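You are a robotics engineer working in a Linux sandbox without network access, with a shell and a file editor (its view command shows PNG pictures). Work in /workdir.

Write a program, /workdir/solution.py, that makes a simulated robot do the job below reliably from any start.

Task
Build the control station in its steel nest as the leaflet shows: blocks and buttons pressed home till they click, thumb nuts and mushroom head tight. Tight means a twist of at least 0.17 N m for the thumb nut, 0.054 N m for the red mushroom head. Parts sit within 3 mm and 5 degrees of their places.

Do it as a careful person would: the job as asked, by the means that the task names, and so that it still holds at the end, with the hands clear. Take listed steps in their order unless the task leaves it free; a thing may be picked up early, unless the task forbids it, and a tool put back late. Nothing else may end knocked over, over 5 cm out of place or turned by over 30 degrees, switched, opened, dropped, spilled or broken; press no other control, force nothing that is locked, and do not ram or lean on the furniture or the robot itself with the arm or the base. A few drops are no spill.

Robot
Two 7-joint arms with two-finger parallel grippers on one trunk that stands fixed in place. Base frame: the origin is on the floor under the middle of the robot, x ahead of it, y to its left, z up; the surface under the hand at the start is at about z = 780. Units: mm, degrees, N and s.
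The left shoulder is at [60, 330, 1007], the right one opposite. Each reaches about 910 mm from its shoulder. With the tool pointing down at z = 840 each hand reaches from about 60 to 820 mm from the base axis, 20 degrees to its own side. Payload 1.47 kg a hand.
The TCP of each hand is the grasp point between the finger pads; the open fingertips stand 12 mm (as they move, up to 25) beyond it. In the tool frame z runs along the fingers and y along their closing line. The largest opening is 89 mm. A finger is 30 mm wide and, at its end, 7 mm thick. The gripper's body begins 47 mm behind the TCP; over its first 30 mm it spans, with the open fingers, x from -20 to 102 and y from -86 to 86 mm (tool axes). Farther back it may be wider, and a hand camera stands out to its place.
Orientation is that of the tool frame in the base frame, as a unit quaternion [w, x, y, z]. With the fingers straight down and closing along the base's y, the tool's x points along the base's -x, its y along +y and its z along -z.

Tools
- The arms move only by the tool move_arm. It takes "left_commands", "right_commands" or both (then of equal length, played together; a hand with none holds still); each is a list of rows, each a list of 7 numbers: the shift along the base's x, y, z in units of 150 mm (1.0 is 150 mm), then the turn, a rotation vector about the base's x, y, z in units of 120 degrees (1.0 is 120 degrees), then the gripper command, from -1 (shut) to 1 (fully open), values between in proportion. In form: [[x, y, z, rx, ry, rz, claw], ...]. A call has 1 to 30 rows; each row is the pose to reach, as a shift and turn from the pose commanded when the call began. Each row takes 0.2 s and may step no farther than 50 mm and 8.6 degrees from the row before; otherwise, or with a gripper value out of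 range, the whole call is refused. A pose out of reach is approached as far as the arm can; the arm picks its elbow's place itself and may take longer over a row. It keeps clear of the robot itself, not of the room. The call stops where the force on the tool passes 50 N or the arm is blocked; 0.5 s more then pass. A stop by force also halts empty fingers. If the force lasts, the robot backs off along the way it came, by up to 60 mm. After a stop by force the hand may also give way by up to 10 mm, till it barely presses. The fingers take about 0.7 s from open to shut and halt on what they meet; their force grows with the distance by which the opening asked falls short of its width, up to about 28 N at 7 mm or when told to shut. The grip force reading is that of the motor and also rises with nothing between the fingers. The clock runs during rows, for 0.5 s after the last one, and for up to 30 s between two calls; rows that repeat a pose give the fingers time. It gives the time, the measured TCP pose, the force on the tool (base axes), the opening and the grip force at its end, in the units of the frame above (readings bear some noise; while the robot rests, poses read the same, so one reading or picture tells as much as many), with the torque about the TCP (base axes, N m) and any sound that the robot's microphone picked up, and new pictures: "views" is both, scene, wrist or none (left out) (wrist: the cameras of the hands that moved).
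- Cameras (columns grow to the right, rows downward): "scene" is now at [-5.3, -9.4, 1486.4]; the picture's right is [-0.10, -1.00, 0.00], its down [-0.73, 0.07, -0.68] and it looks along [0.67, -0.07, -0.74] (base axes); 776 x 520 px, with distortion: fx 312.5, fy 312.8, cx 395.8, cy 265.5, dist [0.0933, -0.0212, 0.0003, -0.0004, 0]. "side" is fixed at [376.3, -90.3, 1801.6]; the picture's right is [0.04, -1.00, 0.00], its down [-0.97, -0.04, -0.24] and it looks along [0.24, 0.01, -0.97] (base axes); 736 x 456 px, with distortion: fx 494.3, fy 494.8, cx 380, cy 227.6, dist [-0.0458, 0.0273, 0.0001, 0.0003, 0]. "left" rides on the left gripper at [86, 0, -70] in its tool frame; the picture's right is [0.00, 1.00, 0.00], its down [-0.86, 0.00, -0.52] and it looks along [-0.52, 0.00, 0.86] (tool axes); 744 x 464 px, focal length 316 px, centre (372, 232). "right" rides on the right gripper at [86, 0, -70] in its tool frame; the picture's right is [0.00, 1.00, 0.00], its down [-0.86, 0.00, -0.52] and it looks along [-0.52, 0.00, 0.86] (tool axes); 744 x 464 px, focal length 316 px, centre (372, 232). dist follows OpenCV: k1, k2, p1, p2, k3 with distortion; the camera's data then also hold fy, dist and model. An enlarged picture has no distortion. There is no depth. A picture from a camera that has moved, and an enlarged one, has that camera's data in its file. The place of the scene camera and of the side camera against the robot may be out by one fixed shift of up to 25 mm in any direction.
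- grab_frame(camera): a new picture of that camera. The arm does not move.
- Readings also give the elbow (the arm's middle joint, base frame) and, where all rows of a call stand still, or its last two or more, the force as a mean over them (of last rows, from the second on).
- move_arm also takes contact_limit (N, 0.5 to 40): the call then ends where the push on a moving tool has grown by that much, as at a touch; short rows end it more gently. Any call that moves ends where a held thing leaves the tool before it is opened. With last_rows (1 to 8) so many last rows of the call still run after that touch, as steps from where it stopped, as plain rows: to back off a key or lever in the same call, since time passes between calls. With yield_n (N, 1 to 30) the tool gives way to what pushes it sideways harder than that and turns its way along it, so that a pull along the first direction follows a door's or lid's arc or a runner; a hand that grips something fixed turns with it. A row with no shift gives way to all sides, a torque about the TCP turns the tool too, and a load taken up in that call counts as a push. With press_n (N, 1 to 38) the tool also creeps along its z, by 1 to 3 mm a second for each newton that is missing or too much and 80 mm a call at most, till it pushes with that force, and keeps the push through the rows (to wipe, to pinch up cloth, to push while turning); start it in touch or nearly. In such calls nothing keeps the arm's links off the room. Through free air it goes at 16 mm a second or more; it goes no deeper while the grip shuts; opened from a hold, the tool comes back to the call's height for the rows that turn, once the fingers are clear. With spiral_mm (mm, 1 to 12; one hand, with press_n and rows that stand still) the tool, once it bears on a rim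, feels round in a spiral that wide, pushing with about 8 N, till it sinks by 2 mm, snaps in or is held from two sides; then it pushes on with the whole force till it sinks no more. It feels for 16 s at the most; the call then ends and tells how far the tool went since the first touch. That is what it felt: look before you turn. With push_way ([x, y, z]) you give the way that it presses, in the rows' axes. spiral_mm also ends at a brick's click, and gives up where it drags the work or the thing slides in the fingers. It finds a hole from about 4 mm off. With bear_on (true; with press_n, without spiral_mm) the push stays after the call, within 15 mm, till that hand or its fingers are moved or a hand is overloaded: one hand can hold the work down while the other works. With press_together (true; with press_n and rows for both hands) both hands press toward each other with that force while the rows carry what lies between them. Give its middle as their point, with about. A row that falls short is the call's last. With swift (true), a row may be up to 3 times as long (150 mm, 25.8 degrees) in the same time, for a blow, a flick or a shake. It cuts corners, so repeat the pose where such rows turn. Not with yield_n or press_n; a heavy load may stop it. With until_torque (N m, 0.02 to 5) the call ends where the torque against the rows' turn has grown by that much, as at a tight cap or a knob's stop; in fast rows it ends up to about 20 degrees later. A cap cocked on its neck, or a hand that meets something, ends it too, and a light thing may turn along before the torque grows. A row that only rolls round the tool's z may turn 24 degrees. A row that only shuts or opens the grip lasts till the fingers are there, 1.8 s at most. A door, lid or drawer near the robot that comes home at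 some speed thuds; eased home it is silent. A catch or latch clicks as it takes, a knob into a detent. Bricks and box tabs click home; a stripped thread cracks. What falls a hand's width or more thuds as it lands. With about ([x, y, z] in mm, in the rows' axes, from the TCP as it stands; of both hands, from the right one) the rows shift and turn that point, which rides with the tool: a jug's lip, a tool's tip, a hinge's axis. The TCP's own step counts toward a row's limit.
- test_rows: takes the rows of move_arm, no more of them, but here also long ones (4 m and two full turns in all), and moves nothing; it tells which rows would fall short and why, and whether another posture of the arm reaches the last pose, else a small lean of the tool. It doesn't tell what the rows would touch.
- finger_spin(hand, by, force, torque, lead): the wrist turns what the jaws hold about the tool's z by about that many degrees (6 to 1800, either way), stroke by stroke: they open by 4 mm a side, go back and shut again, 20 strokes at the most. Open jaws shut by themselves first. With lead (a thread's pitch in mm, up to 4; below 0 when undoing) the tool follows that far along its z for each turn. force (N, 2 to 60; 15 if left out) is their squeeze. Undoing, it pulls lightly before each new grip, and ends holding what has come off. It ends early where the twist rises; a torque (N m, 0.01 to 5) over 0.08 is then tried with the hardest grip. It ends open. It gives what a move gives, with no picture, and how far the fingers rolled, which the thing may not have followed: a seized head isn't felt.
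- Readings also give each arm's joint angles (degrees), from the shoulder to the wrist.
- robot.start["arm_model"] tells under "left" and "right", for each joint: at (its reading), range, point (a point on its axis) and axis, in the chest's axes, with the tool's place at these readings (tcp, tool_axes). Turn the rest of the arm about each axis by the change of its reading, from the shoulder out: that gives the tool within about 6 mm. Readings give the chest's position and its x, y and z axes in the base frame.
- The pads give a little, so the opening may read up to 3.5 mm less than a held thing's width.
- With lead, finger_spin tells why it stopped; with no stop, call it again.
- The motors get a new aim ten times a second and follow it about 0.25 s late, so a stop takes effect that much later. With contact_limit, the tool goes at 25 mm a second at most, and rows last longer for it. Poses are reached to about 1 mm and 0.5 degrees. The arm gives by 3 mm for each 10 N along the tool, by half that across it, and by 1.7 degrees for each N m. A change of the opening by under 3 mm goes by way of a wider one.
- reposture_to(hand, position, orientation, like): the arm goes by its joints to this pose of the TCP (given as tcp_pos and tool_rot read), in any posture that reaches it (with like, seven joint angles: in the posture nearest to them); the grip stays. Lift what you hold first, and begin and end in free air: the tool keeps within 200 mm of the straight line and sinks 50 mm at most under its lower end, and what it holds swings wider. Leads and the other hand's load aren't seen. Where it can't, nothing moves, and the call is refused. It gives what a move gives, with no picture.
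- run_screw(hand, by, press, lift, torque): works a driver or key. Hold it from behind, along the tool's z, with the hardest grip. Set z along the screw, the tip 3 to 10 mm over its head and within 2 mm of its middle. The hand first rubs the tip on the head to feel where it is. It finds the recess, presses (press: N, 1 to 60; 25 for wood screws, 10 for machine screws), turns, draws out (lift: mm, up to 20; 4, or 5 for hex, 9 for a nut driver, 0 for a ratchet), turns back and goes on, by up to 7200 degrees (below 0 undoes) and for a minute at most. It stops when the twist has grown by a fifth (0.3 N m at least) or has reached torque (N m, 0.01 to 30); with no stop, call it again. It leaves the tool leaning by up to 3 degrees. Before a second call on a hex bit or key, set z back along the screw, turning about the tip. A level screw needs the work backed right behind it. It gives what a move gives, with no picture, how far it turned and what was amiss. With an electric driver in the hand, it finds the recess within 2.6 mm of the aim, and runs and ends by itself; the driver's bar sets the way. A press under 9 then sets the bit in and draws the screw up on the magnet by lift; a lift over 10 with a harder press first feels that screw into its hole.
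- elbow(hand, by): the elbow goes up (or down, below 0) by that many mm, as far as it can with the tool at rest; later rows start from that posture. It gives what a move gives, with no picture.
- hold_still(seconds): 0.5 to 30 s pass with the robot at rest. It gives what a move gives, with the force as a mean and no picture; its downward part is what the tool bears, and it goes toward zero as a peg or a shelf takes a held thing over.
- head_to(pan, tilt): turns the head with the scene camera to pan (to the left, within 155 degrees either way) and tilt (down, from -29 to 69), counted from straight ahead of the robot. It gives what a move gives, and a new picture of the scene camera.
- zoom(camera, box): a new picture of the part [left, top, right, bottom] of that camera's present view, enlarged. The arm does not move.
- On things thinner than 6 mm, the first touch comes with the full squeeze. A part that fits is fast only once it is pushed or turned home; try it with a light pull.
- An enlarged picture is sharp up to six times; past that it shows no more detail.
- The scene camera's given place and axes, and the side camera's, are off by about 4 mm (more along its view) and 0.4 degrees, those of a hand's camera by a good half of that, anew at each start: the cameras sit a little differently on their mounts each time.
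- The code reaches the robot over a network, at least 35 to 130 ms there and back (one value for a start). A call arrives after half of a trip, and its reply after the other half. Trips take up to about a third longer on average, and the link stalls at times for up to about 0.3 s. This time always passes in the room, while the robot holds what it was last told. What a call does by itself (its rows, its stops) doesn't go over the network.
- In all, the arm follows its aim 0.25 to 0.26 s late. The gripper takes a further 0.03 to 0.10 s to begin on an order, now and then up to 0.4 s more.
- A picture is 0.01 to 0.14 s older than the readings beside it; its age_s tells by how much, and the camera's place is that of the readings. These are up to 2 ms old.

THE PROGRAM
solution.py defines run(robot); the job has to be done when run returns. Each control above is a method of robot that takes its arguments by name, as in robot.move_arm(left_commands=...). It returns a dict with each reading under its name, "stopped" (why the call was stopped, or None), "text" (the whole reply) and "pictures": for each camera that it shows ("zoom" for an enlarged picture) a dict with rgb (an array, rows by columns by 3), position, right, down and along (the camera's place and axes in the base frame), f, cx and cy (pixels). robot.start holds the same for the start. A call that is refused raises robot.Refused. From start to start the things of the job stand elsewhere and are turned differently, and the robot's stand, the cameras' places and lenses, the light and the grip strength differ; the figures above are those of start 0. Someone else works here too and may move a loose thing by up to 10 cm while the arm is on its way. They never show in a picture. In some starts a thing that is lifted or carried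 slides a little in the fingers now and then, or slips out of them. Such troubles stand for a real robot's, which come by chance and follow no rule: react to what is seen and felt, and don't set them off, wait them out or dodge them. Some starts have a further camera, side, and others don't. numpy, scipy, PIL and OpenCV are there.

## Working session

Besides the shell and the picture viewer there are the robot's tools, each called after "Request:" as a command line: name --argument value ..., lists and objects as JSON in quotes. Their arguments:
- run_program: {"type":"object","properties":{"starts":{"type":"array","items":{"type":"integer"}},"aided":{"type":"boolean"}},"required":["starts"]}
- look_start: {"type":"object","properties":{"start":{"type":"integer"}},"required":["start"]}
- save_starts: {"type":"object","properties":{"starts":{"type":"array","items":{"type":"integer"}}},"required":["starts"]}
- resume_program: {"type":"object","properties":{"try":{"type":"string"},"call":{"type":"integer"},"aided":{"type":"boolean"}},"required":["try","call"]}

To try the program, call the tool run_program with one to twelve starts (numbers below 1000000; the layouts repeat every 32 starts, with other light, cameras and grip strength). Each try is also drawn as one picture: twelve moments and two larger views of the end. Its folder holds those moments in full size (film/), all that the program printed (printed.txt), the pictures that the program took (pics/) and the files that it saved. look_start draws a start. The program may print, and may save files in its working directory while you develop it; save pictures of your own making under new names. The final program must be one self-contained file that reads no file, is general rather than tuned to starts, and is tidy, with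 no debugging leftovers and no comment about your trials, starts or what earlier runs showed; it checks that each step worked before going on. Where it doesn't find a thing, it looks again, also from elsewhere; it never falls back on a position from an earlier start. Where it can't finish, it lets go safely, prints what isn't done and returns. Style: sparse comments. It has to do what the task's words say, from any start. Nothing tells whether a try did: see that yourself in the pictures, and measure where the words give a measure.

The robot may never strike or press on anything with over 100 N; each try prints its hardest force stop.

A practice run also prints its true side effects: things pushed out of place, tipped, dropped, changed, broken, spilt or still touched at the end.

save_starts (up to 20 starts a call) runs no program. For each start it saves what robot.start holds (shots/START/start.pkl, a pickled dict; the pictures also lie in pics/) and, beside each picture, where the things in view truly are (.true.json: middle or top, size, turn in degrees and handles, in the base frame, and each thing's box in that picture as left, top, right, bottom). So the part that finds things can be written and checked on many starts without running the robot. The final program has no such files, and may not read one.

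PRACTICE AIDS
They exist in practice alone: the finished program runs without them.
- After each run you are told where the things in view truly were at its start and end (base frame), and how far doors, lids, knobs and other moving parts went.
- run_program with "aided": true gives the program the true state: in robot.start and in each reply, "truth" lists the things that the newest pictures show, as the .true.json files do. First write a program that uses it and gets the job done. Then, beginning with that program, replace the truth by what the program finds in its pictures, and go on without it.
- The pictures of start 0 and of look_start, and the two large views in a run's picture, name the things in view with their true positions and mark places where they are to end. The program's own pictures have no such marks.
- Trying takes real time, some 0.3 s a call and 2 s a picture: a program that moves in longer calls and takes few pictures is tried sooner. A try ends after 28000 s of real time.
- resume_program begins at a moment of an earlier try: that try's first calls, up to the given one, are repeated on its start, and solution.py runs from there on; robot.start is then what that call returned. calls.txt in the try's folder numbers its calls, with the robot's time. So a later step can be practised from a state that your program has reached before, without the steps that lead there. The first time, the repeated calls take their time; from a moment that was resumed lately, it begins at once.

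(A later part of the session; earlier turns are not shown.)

```bash
cd /workdir; ls; ls dev runs; cat dev/a_base.py; cat dev/c_arm.py
```

```text
dev
pics
runs
shots
solution.py
start0
dev:
a_base.py
c_arm.py
dims.py
dims2.py
e1.py
e2.py
e3.py
e4.py
e5.py
e6.py
e7.py
geo0.py
mont.py
tri.py
v1.py
x0.py

runs:
002_start0
003_start0
004_start15
005_start15
006_start15
007_start15
008_start15
009_start15
010_start3
"""Builds the control station in its nest, guided by the two hand cameras."""
from itertools import product

import cv2
import numpy as np
from scipy import ndimage
from scipy.spatial.transform import Rotation

UP = np.array([0.0, 0.0, 1.0])
TOOL_DOWN = np.diag([-1.0, 1.0, -1.0])


def vec(*values):
    return np.array(values, float)


def unit(v):
    return v / np.maximum(np.linalg.norm(v, axis=-1, keepdims=True), 1e-9)


def rot(rotvec):
    return Rotation.from_rotvec(rotvec, degrees=True).as_matrix()


def rotvec_of(R):
    return Rotation.from_matrix(R).as_rotvec(degrees=True)


def about_z(angle):
    return rot([0, 0, angle])


def wrap(angle, period=360):
    return (angle + period / 2) % period - period / 2


def bearing(v):
    return np.degrees(np.arctan2(v[1], v[0]))


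def angle_between(a, b):
    return np.degrees(np.arccos(np.clip(a @ b, -1, 1)))


class Pose:
    def __init__(self, p=(0, 0, 0), R=np.eye(3)):
        self.p, self.R = np.array(p, float), R

    def __matmul__(self, other):
        return Pose(self(other.p), self.R @ other.R)

    def __call__(self, points):
        return np.asarray(points, float) @ self.R.T + self.p

    def inverse(self):
        return Pose(-self.R.T @ self.p, self.R.T)

    def shifted(self, by):
        return Pose(self.p + by, self.R)

    def raised(self, by):
        return self.shifted(by * UP)

    def at_height(self, z):
        return self.raised(z - self.p[2])

    @property
    def yaw(self):
        return bearing(self.R[:, 0])

    @property
    def tilt(self):
        return angle_between(self.R[:, 2], UP)


def upright(p, yaw=0):
    return Pose(p, about_z(yaw))


def tool_pose(p, yaw, lean=0):
    """Fingers down; the hand camera looks toward yaw, and lean swings the fingers its way."""
    return Pose(p, about_z(yaw) @ TOOL_DOWN @ rot([0, lean, 0]))


def tool_yaw(pose):
    return bearing(pose.R[:, 1]) - 90


class Trouble(Exception):
    pass


# ---------------------------------------------------------------- arms

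FULL_OPENING = 89.0
WRIST_REACH, WRIST_BEHIND, WRIST_ASIDE = 638, 247, 76
CAMERA = Pose([86, 0, -70], np.array([[0, -0.8562, -0.5167], [1, 0, 0], [0, -0.5167, 0.8562]]))
FOCAL, PICTURE = 316.2, vec(744, 464)


def tip_reach(opening):
    return np.interp(opening, [0, 20, 29, 40, 56, 72, 89], [25, 25.4, 25.1, 24.3, 22, 18.3, 12.2])


class Arm:
    def __init__(self, robot, name):
        self.robot, self.name = robot, name
        self.side = 1 if name == "left" else -1
        start = robot.start
        self.shoulder = vec(*start["chest position"]) + start["arm_model"][name]["point"][0] if "arm_model" in start else vec(60, 330 * self.side, 1007)
        self.mount = Pose()
        self.aim, self.trust = None, 0
        self.read(start)
        self.claw = self.width if self.width > 1 else 0

    def read(self, reply, aim=None):
        """Takes in the readings, and averages them into an estimate of the commanded pose."""
        w, x, y, z = reply[self.name + "_tool_rot"]
        self.pose = Pose(reply[self.name + "_tcp_pos"], Rotation.from_quat([x, y, z, w]).as_matrix())
        self.force = vec(*reply[self.name + "_contact_force"])
        self.torque = vec(*reply[self.name + "_wrist_torque"])
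        self.width = reply[self.name + "_gripper_width"]
        self.joints = reply[self.name + "_joint angles"]
        self.stopped, self.text = reply["stopped"], reply["text"]
        if aim is None or self.stopped or not self.is_at(aim, 3, 1.5):
            self.aim, self.trust = self.pose, 1
            return
        self.trust = min(self.trust + 1, 4)
        turn = rot(rotvec_of(self.pose.R @ aim.R.T) / self.trust)
        self.aim = Pose(aim.p + (self.pose.p - aim.p) / self.trust, turn @ aim.R)

    def is_at(self, pose, mm, degrees):
        return (np.linalg.norm(self.pose.p - pose.p) < mm
                and np.linalg.norm(rotvec_of(self.pose.R @ pose.R.T)) < degrees)

    def posture(self, pose):
        """Distance from shoulder to wrist, and the wrist's twist, with the elbow up."""
        z = pose.R[:, 2]
        out = pose.p - WRIST_BEHIND * z - self.shoulder
        forearm = unit(out) - 0.9 * UP * np.sqrt(max(0, 1 - (np.linalg.norm(out) / 725) ** 2))
        aside = unit(forearm - (forearm @ z) * z)
        twist = np.degrees(np.arctan2(aside @ pose.R[:, 1], aside @ pose.R[:, 0]))
        return np.linalg.norm(out - WRIST_ASIDE * aside), twist

    def reaches(self, pose, margin=0):
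        stretch, twist = self.posture(pose)
        return 200 < stretch < WRIST_REACH - margin and abs(twist) < 160

    def unwound_yaw(self, pose, twist):
        nominal = twist + 180 + bearing(pose.p - self.shoulder)
        return nominal + wrap(tool_yaw(pose) - nominal)

    def path(self, goals, step, turn):
        pose, poses = self.aim, []
        yaw = self.unwound_yaw(pose, self.side * self.joints[6])
        for goal in goals:
            small = np.linalg.norm(rotvec_of(goal.R @ pose.R.T)) < 20
            swing = (wrap(tool_yaw(goal) - yaw) if small
                     else self.unwound_yaw(goal, self.posture(goal)[1]) - yaw)
            tilt = rotvec_of(about_z(-swing) @ goal.R @ pose.R.T)
            count = int(1 + max(np.linalg.norm(goal.p - pose.p) / step,
                                np.hypot(swing, np.linalg.norm(tilt)) / turn))
            for t in np.arange(1, count + 1) / count:
                poses.append(Pose(pose.p + t * (goal.p - pose.p), about_z(t * swing) @ rot(t * tilt) @ pose.R))
            pose, yaw = goal, yaw + swing
        return poses

    def play(self, poses, **options):
        """Runs the poses as rows; False if the robot stopped on the way."""
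        while poses:
            rows = []
            for pose in poses[:30]:
                turn = rotvec_of(pose.R @ self.aim.R.T)
                if np.linalg.norm(turn) > 150 and rows:
                    break
                claw = np.clip(2 * self.claw / FULL_OPENING - 1, -1, 1)
                rows.append([float(v) for v in (*(pose.p - self.aim.p) / 150, *turn / 120, claw)])
            reply = self.robot.move_arm(**{self.name + "_commands": rows}, **options)
            self.read(reply, None if "press_n" in options else poses[len(rows) - 1])
            if self.stopped:
                return False
            poses = poses[len(rows):]
        return True

    def move(self, *goals, opening=None, step=45, turn=8, rest=0, **options):
        if opening is not None:
            self.claw = opening
        poses = self.path(goals, step, turn)
        return self.play(poses + poses[-1:] * rest, **options)

    def grip(self, opening):
        self.claw = opening
        return self.play([self.aim])

    def call(self, control, **arguments):
        self.read(getattr(self.robot, control)(**arguments))

    def set_posture(self, pose):
        x, y, z, w = Rotation.from_matrix(pose.R).as_quat()
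        like = [self.side * bearing(pose.p - self.shoulder) * -1, 0, 0, 110, 0, 65, self.side * self.posture(pose)[1]]
        self.call("reposture_to", hand=self.name, position=pose.p.tolist(),
                  orientation=[float(v) for v in (w, x, y, z)], like=[float(v) for v in like])

    def picture(self, box):
        for _ in range(4):
            picture = self.robot.zoom(camera=self.name, box=[int(round(v)) for v in box])["pictures"]["zoom"]
            if np.linalg.norm(picture["position"] - self.pose(CAMERA.p)) < 0.6:
                break
            self.play([self.aim])
        return picture

    def frame(self, points, margin=12):
        """The part of the hand camera's view that holds these points."""
        local = (self.pose @ CAMERA).inverse()(points)
        pixels = PICTURE / 2 + FOCAL * local[:, :2] / np.maximum(local[:, 2:], 20)
        low, high = np.clip(pixels.min(0) - margin, 0, PICTURE), np.clip(pixels.max(0) + margin, 0, PICTURE)
        half = PICTURE / 2 * np.clip(((high - low) / PICTURE).max(), 1 / 5, 1)
        middle = np.clip((low + high) / 2, half, PICTURE - half)
        return [*(middle - half), *(middle + half)]
```

```bash
cd /workdir; cat dev/geo0.py; cat dev/e7.py; cat dev/x0.py; cat dev/mont.py
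```

```text
import numpy as np, cv2
from scipy.spatial.transform import Rotation
from scipy.ndimage import map_coordinates
def rot(v): return Rotation.from_rotvec(v,degrees=True).as_matrix()
def rz(a): return rot([0,0,a])
class View:
    def __init__(s,pic,mount=None):
        s.p0=np.array(pic['position'],float); A=np.array([pic['right'],pic['down'],pic['along']],float).T
        u,_,vt=np.linalg.svd(A); s.A0=u@vt; s.f=pic['f']; s.c=np.array([pic['cx'],pic['cy']])-.5; s.rgb=pic['rgb']
        s.img=cv2.GaussianBlur(np.sqrt(s.rgb.astype(np.float32)/255),(0,0),1.0); s.set(np.zeros(6) if mount is None else mount)
    def set(s,m): s.p=s.p0+s.A0@m[:3]; s.A=s.A0@rot(m[3:6]); s.ff=s.f*(1+(m[6]/100 if len(m)>6 else 0)); s.cc=s.c+(m[7:9] if len(m)>7 else 0)
    def proj(s,P):
        v=(P-s.p)@s.A; return s.cc+s.ff*v[...,:2]/v[...,2:]
    def sample(s,uv):
        return cv2.remap(s.img,uv[...,0].astype(np.float32),uv[...,1].astype(np.float32),cv2.INTER_LINEAR,borderMode=cv2.BORDER_REPLICATE)
class Model:
    def __init__(s): s.P=[];s.T=[];s.solids=[];s.cones=[]
    def line(s,a,b,n=8):
        a,b=np.array(a,float),np.array(b,float); t=np.linspace(.1,.9,n)[:,None]; s.P.append(a+t*(b-a)); s.T.append(np.tile((b-a)/np.linalg.norm(b-a),(n,1)))
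    def rect(s,x0,x1,y0,y1,z,n=8):
        c=[(x0,y0,z),(x1,y0,z),(x1,y1,z),(x0,y1,z)]
        for i in range(4): s.line(c[i],c[i-1],n)
    def circle(s,x,y,z,r,n=24,F=np.eye(3)):
        a=np.arange(n)*2*np.pi/n; s.P.append(np.c_[x+r*np.cos(a),y+r*np.sin(a),z+0*a]@F.T); s.T.append(np.c_[-np.sin(a),np.cos(a),0*a]@F.T)
    def solid(s,x0,x1,y0,y1,z0,z1): s.solids.append(np.c_[np.r_[np.eye(3),-np.eye(3)],[x1,y1,z1,-x0,-y0,-z0]])
    def box(s,x0,x1,y0,y1,z0,z1,n=8):
        s.solid(x0,x1,y0,y1,z0,z1); s.rect(x0,x1,y0,y1,z0,n); s.rect(x0,x1,y0,y1,z1,n)
        for x in(x0,x1):
            for y in(y0,y1): s.line((x,y,z0),(x,y,z1),n//2)
    def cone(s,x,y,z0,z1,r0,r1=None,F=np.eye(3),rings=(1,1)):
        r1=r0 if r1 is None else r1; a=np.arange(24)*np.pi/12; k=(r0-r1)/(z1-z0); q=np.hypot(1,k)
        N=np.c_[np.cos(a),np.sin(a),k+0*a]/q; d=N@[x,y,z0]+r0*.99/q
        s.solids.append(np.c_[np.r_[N,[[0,0,1],[0,0,-1]]]@F.T,np.r_[d,z1,-z0]])
        if rings[0]: s.circle(x,y,z0,r0,F=F)
        if rings[1]: s.circle(x,y,z1,r1,F=F)
        s.cones.append((x,y,z0,z1,r0,r1,F))
    def edges(s,eye):
        P=list(s.P);T=list(s.T)
        for x,y,z0,z1,r0,r1,F in s.cones:
            e=F.T@eye-[x,y,z0]; c=np.clip((r0+(r1-r0)/(z1-z0)*e[2])/np.hypot(*e[:2]),-1,1)
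            for sg in(-1,1):
                a=np.arctan2(e[1],e[0])+sg*np.arccos(c); u=np.array([np.cos(a),np.sin(a),0]); A=np.array([x,y,z0])+r0*u; B=np.array([x,y,z1])+r1*u
                t=np.linspace(.2,.8,4)[:,None]; P.append((A+t*(B-A))@F.T+(abs(c)==1)*1e3); T.append(np.tile(F@(B-A)/np.linalg.norm(B-A),(4,1)))
        return np.vstack(P),np.vstack(T)
    def visible(s,P,eye):
        D=eye-P; D/=np.linalg.norm(D,axis=1)[:,None]; ok=np.ones(len(P),bool)
        for S in s.solids:
            a=D@S[:,:3].T; b=S[:,3]-.25-P@S[:,:3].T
            with np.errstate(all='ignore'): t=b/a
            ok&=~(np.where(a>0,t,1e9).min(1)>np.maximum(np.where(a<0,t,-1e9).max(1),0))
        return ok
def match(v,P,T,rng):
    uv=v.proj(P); t=v.proj(P+T*.5)-uv; n=np.c_[-t[:,1],t[:,0]]/np.linalg.norm(t,axis=1)[:,None]; t=np.c_[n[:,1],-n[:,0]]
    k=np.arange(-rng-1,rng+2)
    S=sum(v.sample(uv[:,None]+k[None,:,None]*n[:,None]+o*t[:,None]) for o in(-3,-1.5,0,1.5,3))/5
    G=np.linalg.norm(S[:,2:]-S[:,:-2],axis=2); k=k[1:-1]
    pk=(G[:,1:-1]>=G[:,2:])&(G[:,1:-1]>G[:,:-2]); sc=np.where(pk,np.minimum(G[:,1:-1],.12)*np.exp(-.5*(k[1:-1]/(rng*.5))**2),0); j=sc.argmax(1)+1; i=np.arange(len(P))
    a,b,c=G[i,j-1],G[i,j],G[i,j+1]; off=k[j]+.5*(a-c)/np.minimum(a-2*b+c,-1e-6)
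    h,w=v.img.shape[:2]; ok=(sc.max(1)>.012)&(uv[:,0]>3)&(uv[:,0]<w-4)&(uv[:,1]>3)&(uv[:,1]<h-4)
    return uv+np.clip(off,-rng,rng)[:,None]*n,n,ok*np.minimum(b/.06,1)
def draw(v,m,p,R,img=None,k=1):
    img=cv2.resize(v.rgb[...,::-1],None,fx=k,fy=k) if img is None else img
    eye=R.T@(v.p-p); P,T=m.edges(eye); P=P[m.visible(P,eye)]
    for u in v.proj(P@R.T+p):
        if np.abs(u).max()<5000: cv2.circle(img,tuple(((u+.5)*k*16-8).astype(int)),20,(255,0,255),-1,cv2.LINE_AA,4)
    return img
import pickle,time
def run(robot):
    t0=time.time()
    arms=[Arm(robot,n) for n in('left','right')]; T=robot.start['truth']; log=[]; seen={}
    def snap(a,box,tag):
        r=robot.zoom(camera=a.name,box=[int(round(v)) for v in box]); p=r['pictures']['zoom']
        for t in r['truth']: seen[t['name'],tuple(t['centre'])]=t
        log.append(dict(p,tag=tag,hand=a.name,tcp=a.pose.p,R=a.pose.R,w=a.width,joints=a.joints))
        return np.linalg.norm(p['position']-a.pose(CAMERA.p))
    for a in arms:
        a.claw=89; a.set_posture(tool_pose([330,a.side*430,1090],-90*a.side)); print(a.name,a.joints,a.posture(a.pose),a.width)
    for a in arms:
        s=a.side; e=[]
        for y,yaw,xs in((480,-90,(530,590)),(300,-90,(590,530)),(130,-90,(510,570)),(150,90,(570,510)),(350,90,(530,590))):
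            for x in xs:
                g=tool_pose([x,s*y,1100],s*yaw); a.move(g,opening=89,turn=16,step=60,swift=True,rest=1); e.append((snap(a,[140,0,604,289],'survey').round(1),np.linalg.norm(a.pose.p-g.p).round(1)))
            print(a.joints,np.round(a.posture(a.pose)))
        print(np.array(e).T.tolist())
        a.move(tool_pose([380,s*250,900],s*90),rest=1)
        for w in(89,56,24):
            a.grip(w); snap(a,a.frame(a.pose([[x,y*(w/2+14),z] for x in(-15,15) for y in(-1,1) for z in(-22,26)]),5),'finger')
        a.claw=89
        name='station cover' if s==1 else 'blue lamp block'
        c=np.array([t for t in seen.values() if t['name']==name][0]['centre'])
        for yaw,h,dx in((60,95,0),(130,130,0),(230,95,20),(300,130,0),(300,80,-25)):
            g=tool_pose(c+[0,0,h],yaw); g=g.shifted(g.R[:,1]*dx)
            if not a.reaches(g): continue
            a.move(g,turn=16,swift=True,rest=1); r=60 if s==1 else 25
            snap(a,a.frame(c+np.array([[x,y,0] for x in(-r,r) for y in(-r,r)]),5),'cal')
        a.move(a.aim.at_height(1050),tool_pose([330,s*430,1090],-90*s),turn=16,swift=True)
    pickle.dump((log,list(seen.values())),open('log.pkl','wb')); print('real',time.time()-t0)
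import numpy as np, pickle, cv2
from scipy.spatial.transform import Rotation as Rot
DOWN=np.diag([-1.,1.,-1.])
def rz(d): return Rot.from_euler('z',d,degrees=True).as_matrix()
def ry(d): return Rot.from_euler('y',d,degrees=True).as_matrix()
def rx(d): return Rot.from_euler('x',d,degrees=True).as_matrix()
class X:
    def __init__(s,robot):
        s.robot=robot; s.r=robot.start; s.g={h:(1 if robot.start[h+'_gripper_width']>85 else -1) for h in('left','right')}; s.n=0; s.truth=robot.start.get('truth')
    def pose(s,h):
        q=s.r[h+'_tool_rot']; return np.array(s.r[h+'_tcp_pos'],float),Rot.from_quat([*q[1:],q[0]]).as_matrix()
    def call(s,name,**k):
        r=getattr(s.robot,name)(**k)
        if 'left_tcp_pos' in r: s.r=r
        if r.get('truth'): s.truth=r['truth']
        return r
    def rows(s,h,p=None,R=None,step=40,turn=8):
        p0,R0=s.pose(h); d=np.zeros(3) if p is None else np.array(p,float)-p0
        w=np.zeros(3) if R is None else Rot.from_matrix(R@R0.T).as_rotvec(degrees=True)
        n=int(max(1,np.ceil(np.linalg.norm(d)/step),np.ceil(np.linalg.norm(w)/turn)))
        return [[*(d*i/n/150),*(w*i/n/120),s.g[h]] for i in range(1,n+1)]
    def go(s,h,p=None,R=None,w=None,step=40,turn=8,hold=0,**k):
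        if w is not None: s.g[h]=float(np.clip(w/89*2-1,-1,1))
        rows=s.rows(h,p,R,step,turn); rows+=[rows[-1]]*hold
        r=s.call('move_arm',**{h+'_commands':[[float(v) for v in x] for x in rows[:30]]},**k)
        if len(rows)>30 and not r['stopped']: return s.go(h,p,R,w,step,turn,hold,**k)
        return r
    def rel(s,h,d=(0,0,0),n=1,w=None,rot=(0,0,0),hold=0,**k):
        if w is not None: s.g[h]=float(np.clip(w/89*2-1,-1,1))
        rows=[[*(np.array(d)*i/n/150),*(np.array(rot)*i/n/120),s.g[h]] for i in range(1,n+1)]; rows+=[rows[-1]]*hold
        return s.call('move_arm',**{h+'_commands':[[float(v) for v in x] for x in rows]},**k)
    def show(s,h,tag=''):
        r=s.r; p,R=s.pose(h)
        extra=[l for l in r['text'].split('\n') if not l.startswith(('left','right','chest','head','clock'))]
        print(tag,'t',r['clock'],p,'yaw %.1f'%np.degrees(np.arctan2(-R[1,0],-R[0,0])),'z',R[:,2].round(3)[:2],'F',r[h+'_contact_force'],'T',r[h+'_wrist_torque'],'w',r[h+'_gripper_width'],r[h+'_grip_force'],(extra or ''))
    def zoom(s,h,P,rad,tag=None):
        p,R=s.pose(h); c=p+R@[86,0,-70]; A=R@np.array([[0,1,0],[-.856,0,-.517],[-.517,0,.856]]).T
        v=A.T@(np.array(P)-c); u=np.array([372,232])+316.2*v[:2]/v[2]; k=316.2*rad/v[2]
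        k=min(k,232); kx=k*744/464
        u=np.clip(u,[kx,k],[744-kx,464-k])
        r=s.robot.zoom(camera=h,box=[int(u[0]-kx),int(u[1]-k),int(u[0]+kx),int(u[1]+k)])
        pic=r['pictures']['zoom']; pic['tcp']=p; pic['R']=R; pic['hand']=h; pic['truth']=r.get('truth'); pic['w']=s.r[h+'_gripper_width']
        s.n+=1
        pickle.dump(pic,open(f'z{s.n:03d}_{tag}.pkl','wb'))
        return pic
    def find(s,name): return [t for t in s.truth if name in t['name']]
    def view(s,h,P,yaw,dist,pitch=0):
        R=rz(yaw)@DOWN@ry(pitch)
        cam=np.array(P)-dist*(R@[-.517,0,.856])
        return cam-R@[86,0,-70],R
def tip(w): return np.interp(w,[0,20,29,40,56,72,89],[25,25.4,25.1,24.3,22,18.3,12.2])
def goyaw(x,h,p,yaw,w=None):
    sy=330 if h=='left' else -330; sg=1 if h=='left' else -1
    p0,R0=x.pose(h); y0=np.degrees(np.arctan2(-R0[1,0],-R0[0,0])); j7=x.r[h+'_joint angles'][6]
    az=lambda q:np.degrees(np.arctan2(q[1]-sy,q[0]-60))
    d=min([(yaw-y0+180)%360-180+k*360 for k in(-1,0,1)],key=lambda d:abs(j7+sg*(d-az(p)+az(p0))))
    if abs(d)>150: x.go(h,(p0+p)/2,rz(y0+d/2)@DOWN,w)
    return x.go(h,p,rz(yaw)@DOWN,w,hold=1)
def exact(x,h,p,yaw):
    for i in range(3):
        if np.linalg.norm(x.pose(h)[0]-p)<.35: break
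        x.go(h,p,rz(yaw)@DOWN,hold=1)
    x.show(h,'exact%d'%i)
def pick(x,h,xy,yaw,z,w,op):
    p0,_=x.pose(h); x.go(h,[p0[0],p0[1],max(p0[2],920)])
    goyaw(x,h,np.array([*xy,920]),yaw,op); p=np.array([*xy,z+tip(w)]); x.go(h,p,rz(yaw)@DOWN,step=25,hold=1); exact(x,h,p,yaw)
    x.rel(h,w=0,hold=2); x.show(h,'grip'); x.go(h,[*xy,930],step=25); x.show(h,'up')
def over(x,h,xy,yaw,z):
    goyaw(x,h,np.array([*xy,max(z,930)]),yaw); p=np.array([*xy,z]); x.go(h,p,rz(yaw)@DOWN,step=20,hold=1); exact(x,h,p,yaw)
def probe(x,h,n,dz,fmax=30):
    for i in range(n):
        x.rel(h,(0,0,-dz),hold=2); x.show(h,'  pr')
        if x.r[h+'_contact_force'][2]>fmax: break
import sys,pickle,cv2,numpy as np,glob
def mont(ims,cols,out,w=744):
    ims=[cv2.resize(i,(w,int(w*464/744)),interpolation=cv2.INTER_AREA) for i in ims]
    while len(ims)%cols: ims.append(np.zeros_like(ims[0]))
    cv2.imwrite(out,np.vstack([np.hstack(ims[i:i+cols]) for i in range(0,len(ims),cols)]))
if __name__=='__main__':
    cols=int(sys.argv[1]); w=int(sys.argv[2]); ims=[]
    for f in sys.argv[3:]:
        im=pickle.load(open(f,'rb'))['rgb'][...,::-1].copy() if f.endswith('pkl') else cv2.imread(f)
        cv2.putText(im,f.split('/')[-1][:-4],(5,20),0,0.6,(255,0,255),2); ims.append(im)
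    mont(ims,cols,'/tmp/m.png',w)
```

```bash
cd /workdir; cat dev/dims2.py; ls runs/003_start0 | head -80; ls shots/0 shots/0/pics; python3 -c "
import json
t=json.load(open('shots/0/pics/000_scene.true.json'))
print(json.dumps(t)[:3000])
"
```

```text
from dims import *
import pickle
ml,poses,D=pickle.load(open('/tmp/d.pkl','rb'))
mr=solve(['green','red','blue'],np.zeros(6),1,0,[6,5,4,3,2],poses,D); print(mr.round(2))
N=['green','red','blue','run','lens','stop','mush']
solve(N,mr,0,1,[3,2,1.2],poses,D)
mr=solve(N,mr,1,1,[1,.7],poses,D); print(mr.round(2))
for k in N: print(k,poses[k].round(2),{a:round(float(b),2) for a,b in D[k].items()})
show([('green',23),('red',26),('run',27),('lens',35),('stop',31),('mush',29)],dict(right=mr),poses,D,2,800)
calls.txt
film
film.png
pics
printed.txt
solution.py
z001_box.pkl
z002_box.pkl
z003_box.pkl
z004_box.pkl
z005_box.pkl
z006_box.pkl
z007_cover.pkl
z008_cover.pkl
z009_cover.pkl
z010_cover.pkl
z011_boxend.pkl
z012_boxend.pkl
z013_boxend.pkl
z014_gland.pkl
z015_gland.pkl
z016_gland.pkl
z017_gland.pkl
z018_nut.pkl
z019_nut.pkl
z020_nest.pkl
z021_nest.pkl
z022_nest.pkl
z023_green_contact.pkl
z024_green_contact.pkl
z025_red_contact.pkl
z026_red_contact.pkl
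z027_green_run.pkl
z028_green_run.pkl
z029_mushroom.pkl
z030_mushroom.pkl
z031_stop_act.pkl
z032_stop_act.pkl
z033_blue_lamp.pkl
z034_blue_lamp.pkl
z035_pilot.pkl
z036_pilot.pkl
shots/0:
pics
start.pkl

shots/0/pics:
000_left.json
000_left.png
000_left.true.json
000_right.json
000_right.png
000_right.true.json
000_scene.json
000_scene.png
000_scene.true.json
000_side.json
000_side.png
000_side.true.json
{"time_s": 0.0, "things": [{"name": "steel nest", "centre": [690.0, -20.0, 789.0], "size": [230.0, 100.0, 18.0], "yaw": -91.0, "tilt": 0, "foot_top_z": [780.0, 798.0], "box": [344, 237, 421, 266]}, {"name": "station box", "centre": [578.0, 258.0, 817.0], "size": [190.0, 56.0, 66.0], "yaw": -86.0, "tilt": 0, "foot_top_z": [784.0, 850.0], "box": [245, 267, 321, 299]}, {"name": "cable gland", "centre": [734.0, 328.0, 794.0], "size": [32.0, 20.0, 20.0], "yaw": -86.0, "tilt": 0, "foot_top_z": [784.0, 804.0], "box": [262, 243, 275, 253]}, {"name": "cable gland", "centre": [543.0, -26.0, 790.0], "size": [32.0, 20.0, 20.0], "yaw": 5.0, "tilt": 0, "foot_top_z": [780.0, 800.0], "box": [383, 282, 392, 294]}, {"name": "station cover", "centre": [668.0, 264.0, 795.0], "size": [190.0, 56.0, 22.0], "yaw": -86.0, "tilt": 0, "foot_top_z": [784.0, 806.0], "box": [251, 252, 310, 274]}, {"name": "green contact block", "centre": [624.0, -319.0, 801.0], "size": [20.0, 27.0, 35.0], "yaw": -85.0, "tilt": 0, "foot_top_z": [784.0, 819.0], "box": [477, 255, 483, 264]}, {"name": "blue lamp block", "centre": [736.0, -412.0, 801.0], "size": [20.0, 22.0, 35.0], "yaw": -179.0, "tilt": 0, "foot_top_z": [784.0, 819.0]}, {"name": "red contact block", "centre": [692.0, -241.0, 801.0], "size": [20.0, 32.0, 35.0], "yaw": 78.0, "tilt": 0, "foot_top_z": [784.0, 819.0], "box": [448, 236, 456, 251]}, {"name": "thumb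 nut", "centre": [680.0, -181.0, 792.0], "size": [25.0, 24.0, 16.0], "yaw": 32.0, "tilt": 0, "foot_top_z": [784.0, 800.0], "box": [429, 244, 438, 253]}, {"name": "thumb nut", "centre": [554.0, -70.0, 788.0], "size": [25.0, 24.0, 16.0], "yaw": -83.0, "tilt": 0, "foot_top_z": [780.0, 796.0], "box": [398, 279, 407, 288]}, {"name": "green run button", "centre": [563.0, -413.0, 797.0], "size": [29.0, 29.0, 26.0], "yaw": 159.0, "tilt": 0, "foot_top_z": [784.0, 810.0], "box": [516, 265, 527, 276]}, {"name": "blue pilot lens", "centre": [832.0, -234.0, 794.0], "size": [29.0, 29.0, 29.0], "yaw": 57.0, "tilt": 0, "foot_top_z": [780.0, 809.0], "box": [437, 212, 446, 222]}, {"name": "stop actuator", "centre": [749.0, -210.0, 803.0], "size": [29.0, 29.0, 38.0], "yaw": -109.0, "tilt": 0, "foot_top_z": [784.0, 822.0], "box": [434, 226, 443, 237]}, {"name": "red mushroom head", "centre": [731.0, -358.0, 795.0], "size": [40.0, 40.0, 22.0], "yaw": 179.0, "tilt": 0, "foot_top_z": [784.0, 806.0], "box": [480, 229, 491, 238]}, {"name": "button tray", "centre": [658.0, -305.0, 787.0], "size": [280.0, 235.0, 14.0], "yaw": -90.0, "tilt": 0, "foot_top_z": [780.0, 794.0], "box": [424, 226, 534, 286]}, {"name": "orange wooden block", "centre": [535.0, -520.0, 802.0], "size": [35.0, 35.0, 35.0], "yaw": -14.0, "tilt": 0, "foot_top_z": [785.0, 820.0], "box": [554, 265, 574, 282]}]}
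```

View /workdir/start0/pics/000_scene.png

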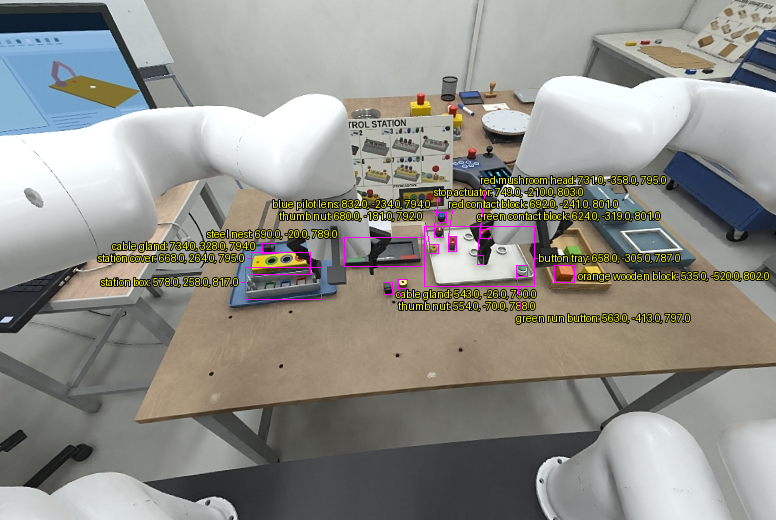

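View /workdir/start0/pics/000_side.png

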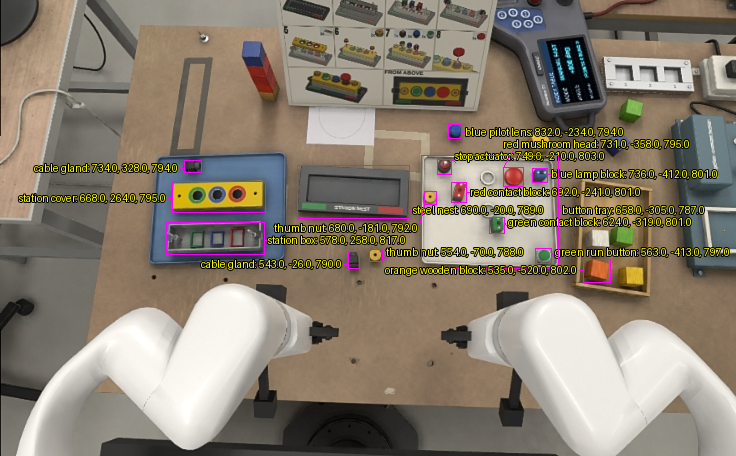

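```bash
cd /workdir; cat runs/010_start3/printed.txt | tail -5; cat dev/e6.py; cat dev/e5.py
```

```text
[7.1, 15.9, 17.8, 76.2, -4.7, 88.9, 114.4] [ 581. -111.]
[-15.7, 2.3, 38.4, 92.9, -1.3, 85.4, -67.2] [532.  68.]
[-23.3, 12.4, 25.0, 80.8, -5.2, 88.1, -88.6] [568.  92.]
[[2.1, 2.1, 2.6, 2.4, 2.4, 3.6, 2.3, 2.6, 2.3, 2.2], [1.2, 1.2, 1.5, 0.1, 1.6, 3.3, 1.9, 0.5, 1.8, 0.9]]
real 189.59150052070618
import time
def tr(x,h,n): print([(t['name'][:9],t['centre'],t['yaw'],t['tilt']) for t in x.robot.grab_frame(camera=h)['truth'] if n in t['name']])
def run(robot):
    x=X(robot); N=np.array([563.,80.5,789.]); h='left'
    x.g={'left':-1,'right':1}
    x.rel(h,(0,0,12)); x.show(h); tr(x,h,'nut');tr(x,h,'box')
    n=[t for t in robot.grab_frame(camera=h)['truth'] if 'nut' in t['name'] and t['centre'][2]>830][0]
    off=x.pose(h)[0]-n['centre']; 
    exact(x,h,np.array([563,160.5,897])+[off[0],off[1],0],90)
    x.rel(h,hold=10,press_n=4); x.show(h,'on')
    for i in range(5):
        t=time.time(); r=x.call('finger_spin',hand=h,by=480,lead=1.5,torque=.25); x.show(h,'spin'); print(time.time()-t,x.r['left_joint angles']); tr(x,h,'nut')
        if 'stopped' in r['text']: break
def tr(x,h,n): print([(t['name'],t['centre'],t['yaw'],t['tilt'],t['foot_top_z']) for t in x.robot.grab_frame(camera=h)['truth'] if n in t['name']])
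def run(robot):
    x=X(robot); N=np.array([563.5,80,789.]); h='left'
    x.g={'left':0,'right':1}
    for P,y,sg in(([555,240],-1,1),([647,246],1,-1)):
        u=np.array([np.cos(np.radians(y)),np.sin(np.radians(y))])
        pick(x,h,P+8*u,y+180,784+11.5,20,28); x.zoom(h,x.pose(h)[0]+[0,0,-25],30,'held')
        over(x,h,N[:2]+[0,sg*(93.5+11.2+8)],180+sg*90,820+11.5+25.4+3)
        probe(x,h,14,2.5,8)
        x.rel(h,w=30,hold=2); x.rel(h,(0,0,90),3); x.zoom(h,N+[0,sg*90,25],40,'glandin'); tr(x,h,'gland')
    goyaw(x,h,np.array([400,400,980]),90)
    h='right'
    pick(x,h,[503,-232],-122+90,784+20,20,40)
    over(x,h,N[:2],180,802+20+25.4+3)
    x.rel(h,hold=8,press_n=15); x.show(h,'pressed')
    x.rel(h,w=28,hold=2); x.rel(h,(0,0,90),3); goyaw(x,h,np.array([400,-400,980]),-90)
    h='left'
    pick(x,h,[580,365],90,784+8,56,76)
    over(x,h,N[:2],90,870)
    x.rel(h,hold=8,press_n=12,spiral_mm=3); x.show(h,'pressed')
    x.rel(h,w=72,hold=2); x.rel(h,(0,0,90),3); x.zoom(h,N+[0,0,45],90,'coveron'); tr(x,h,'cover')
    pick(x,h,[662,136],90,780+4,24,44); x.zoom(h,x.pose(h)[0]+[0,0,-25],30,'held')
    over(x,h,N[:2]+[0,80],90,856+4+25.3+3)
    probe(x,h,14,1.5,5); x.zoom(h,x.pose(h)[0]+[0,0,-25],30,'nuton')
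```

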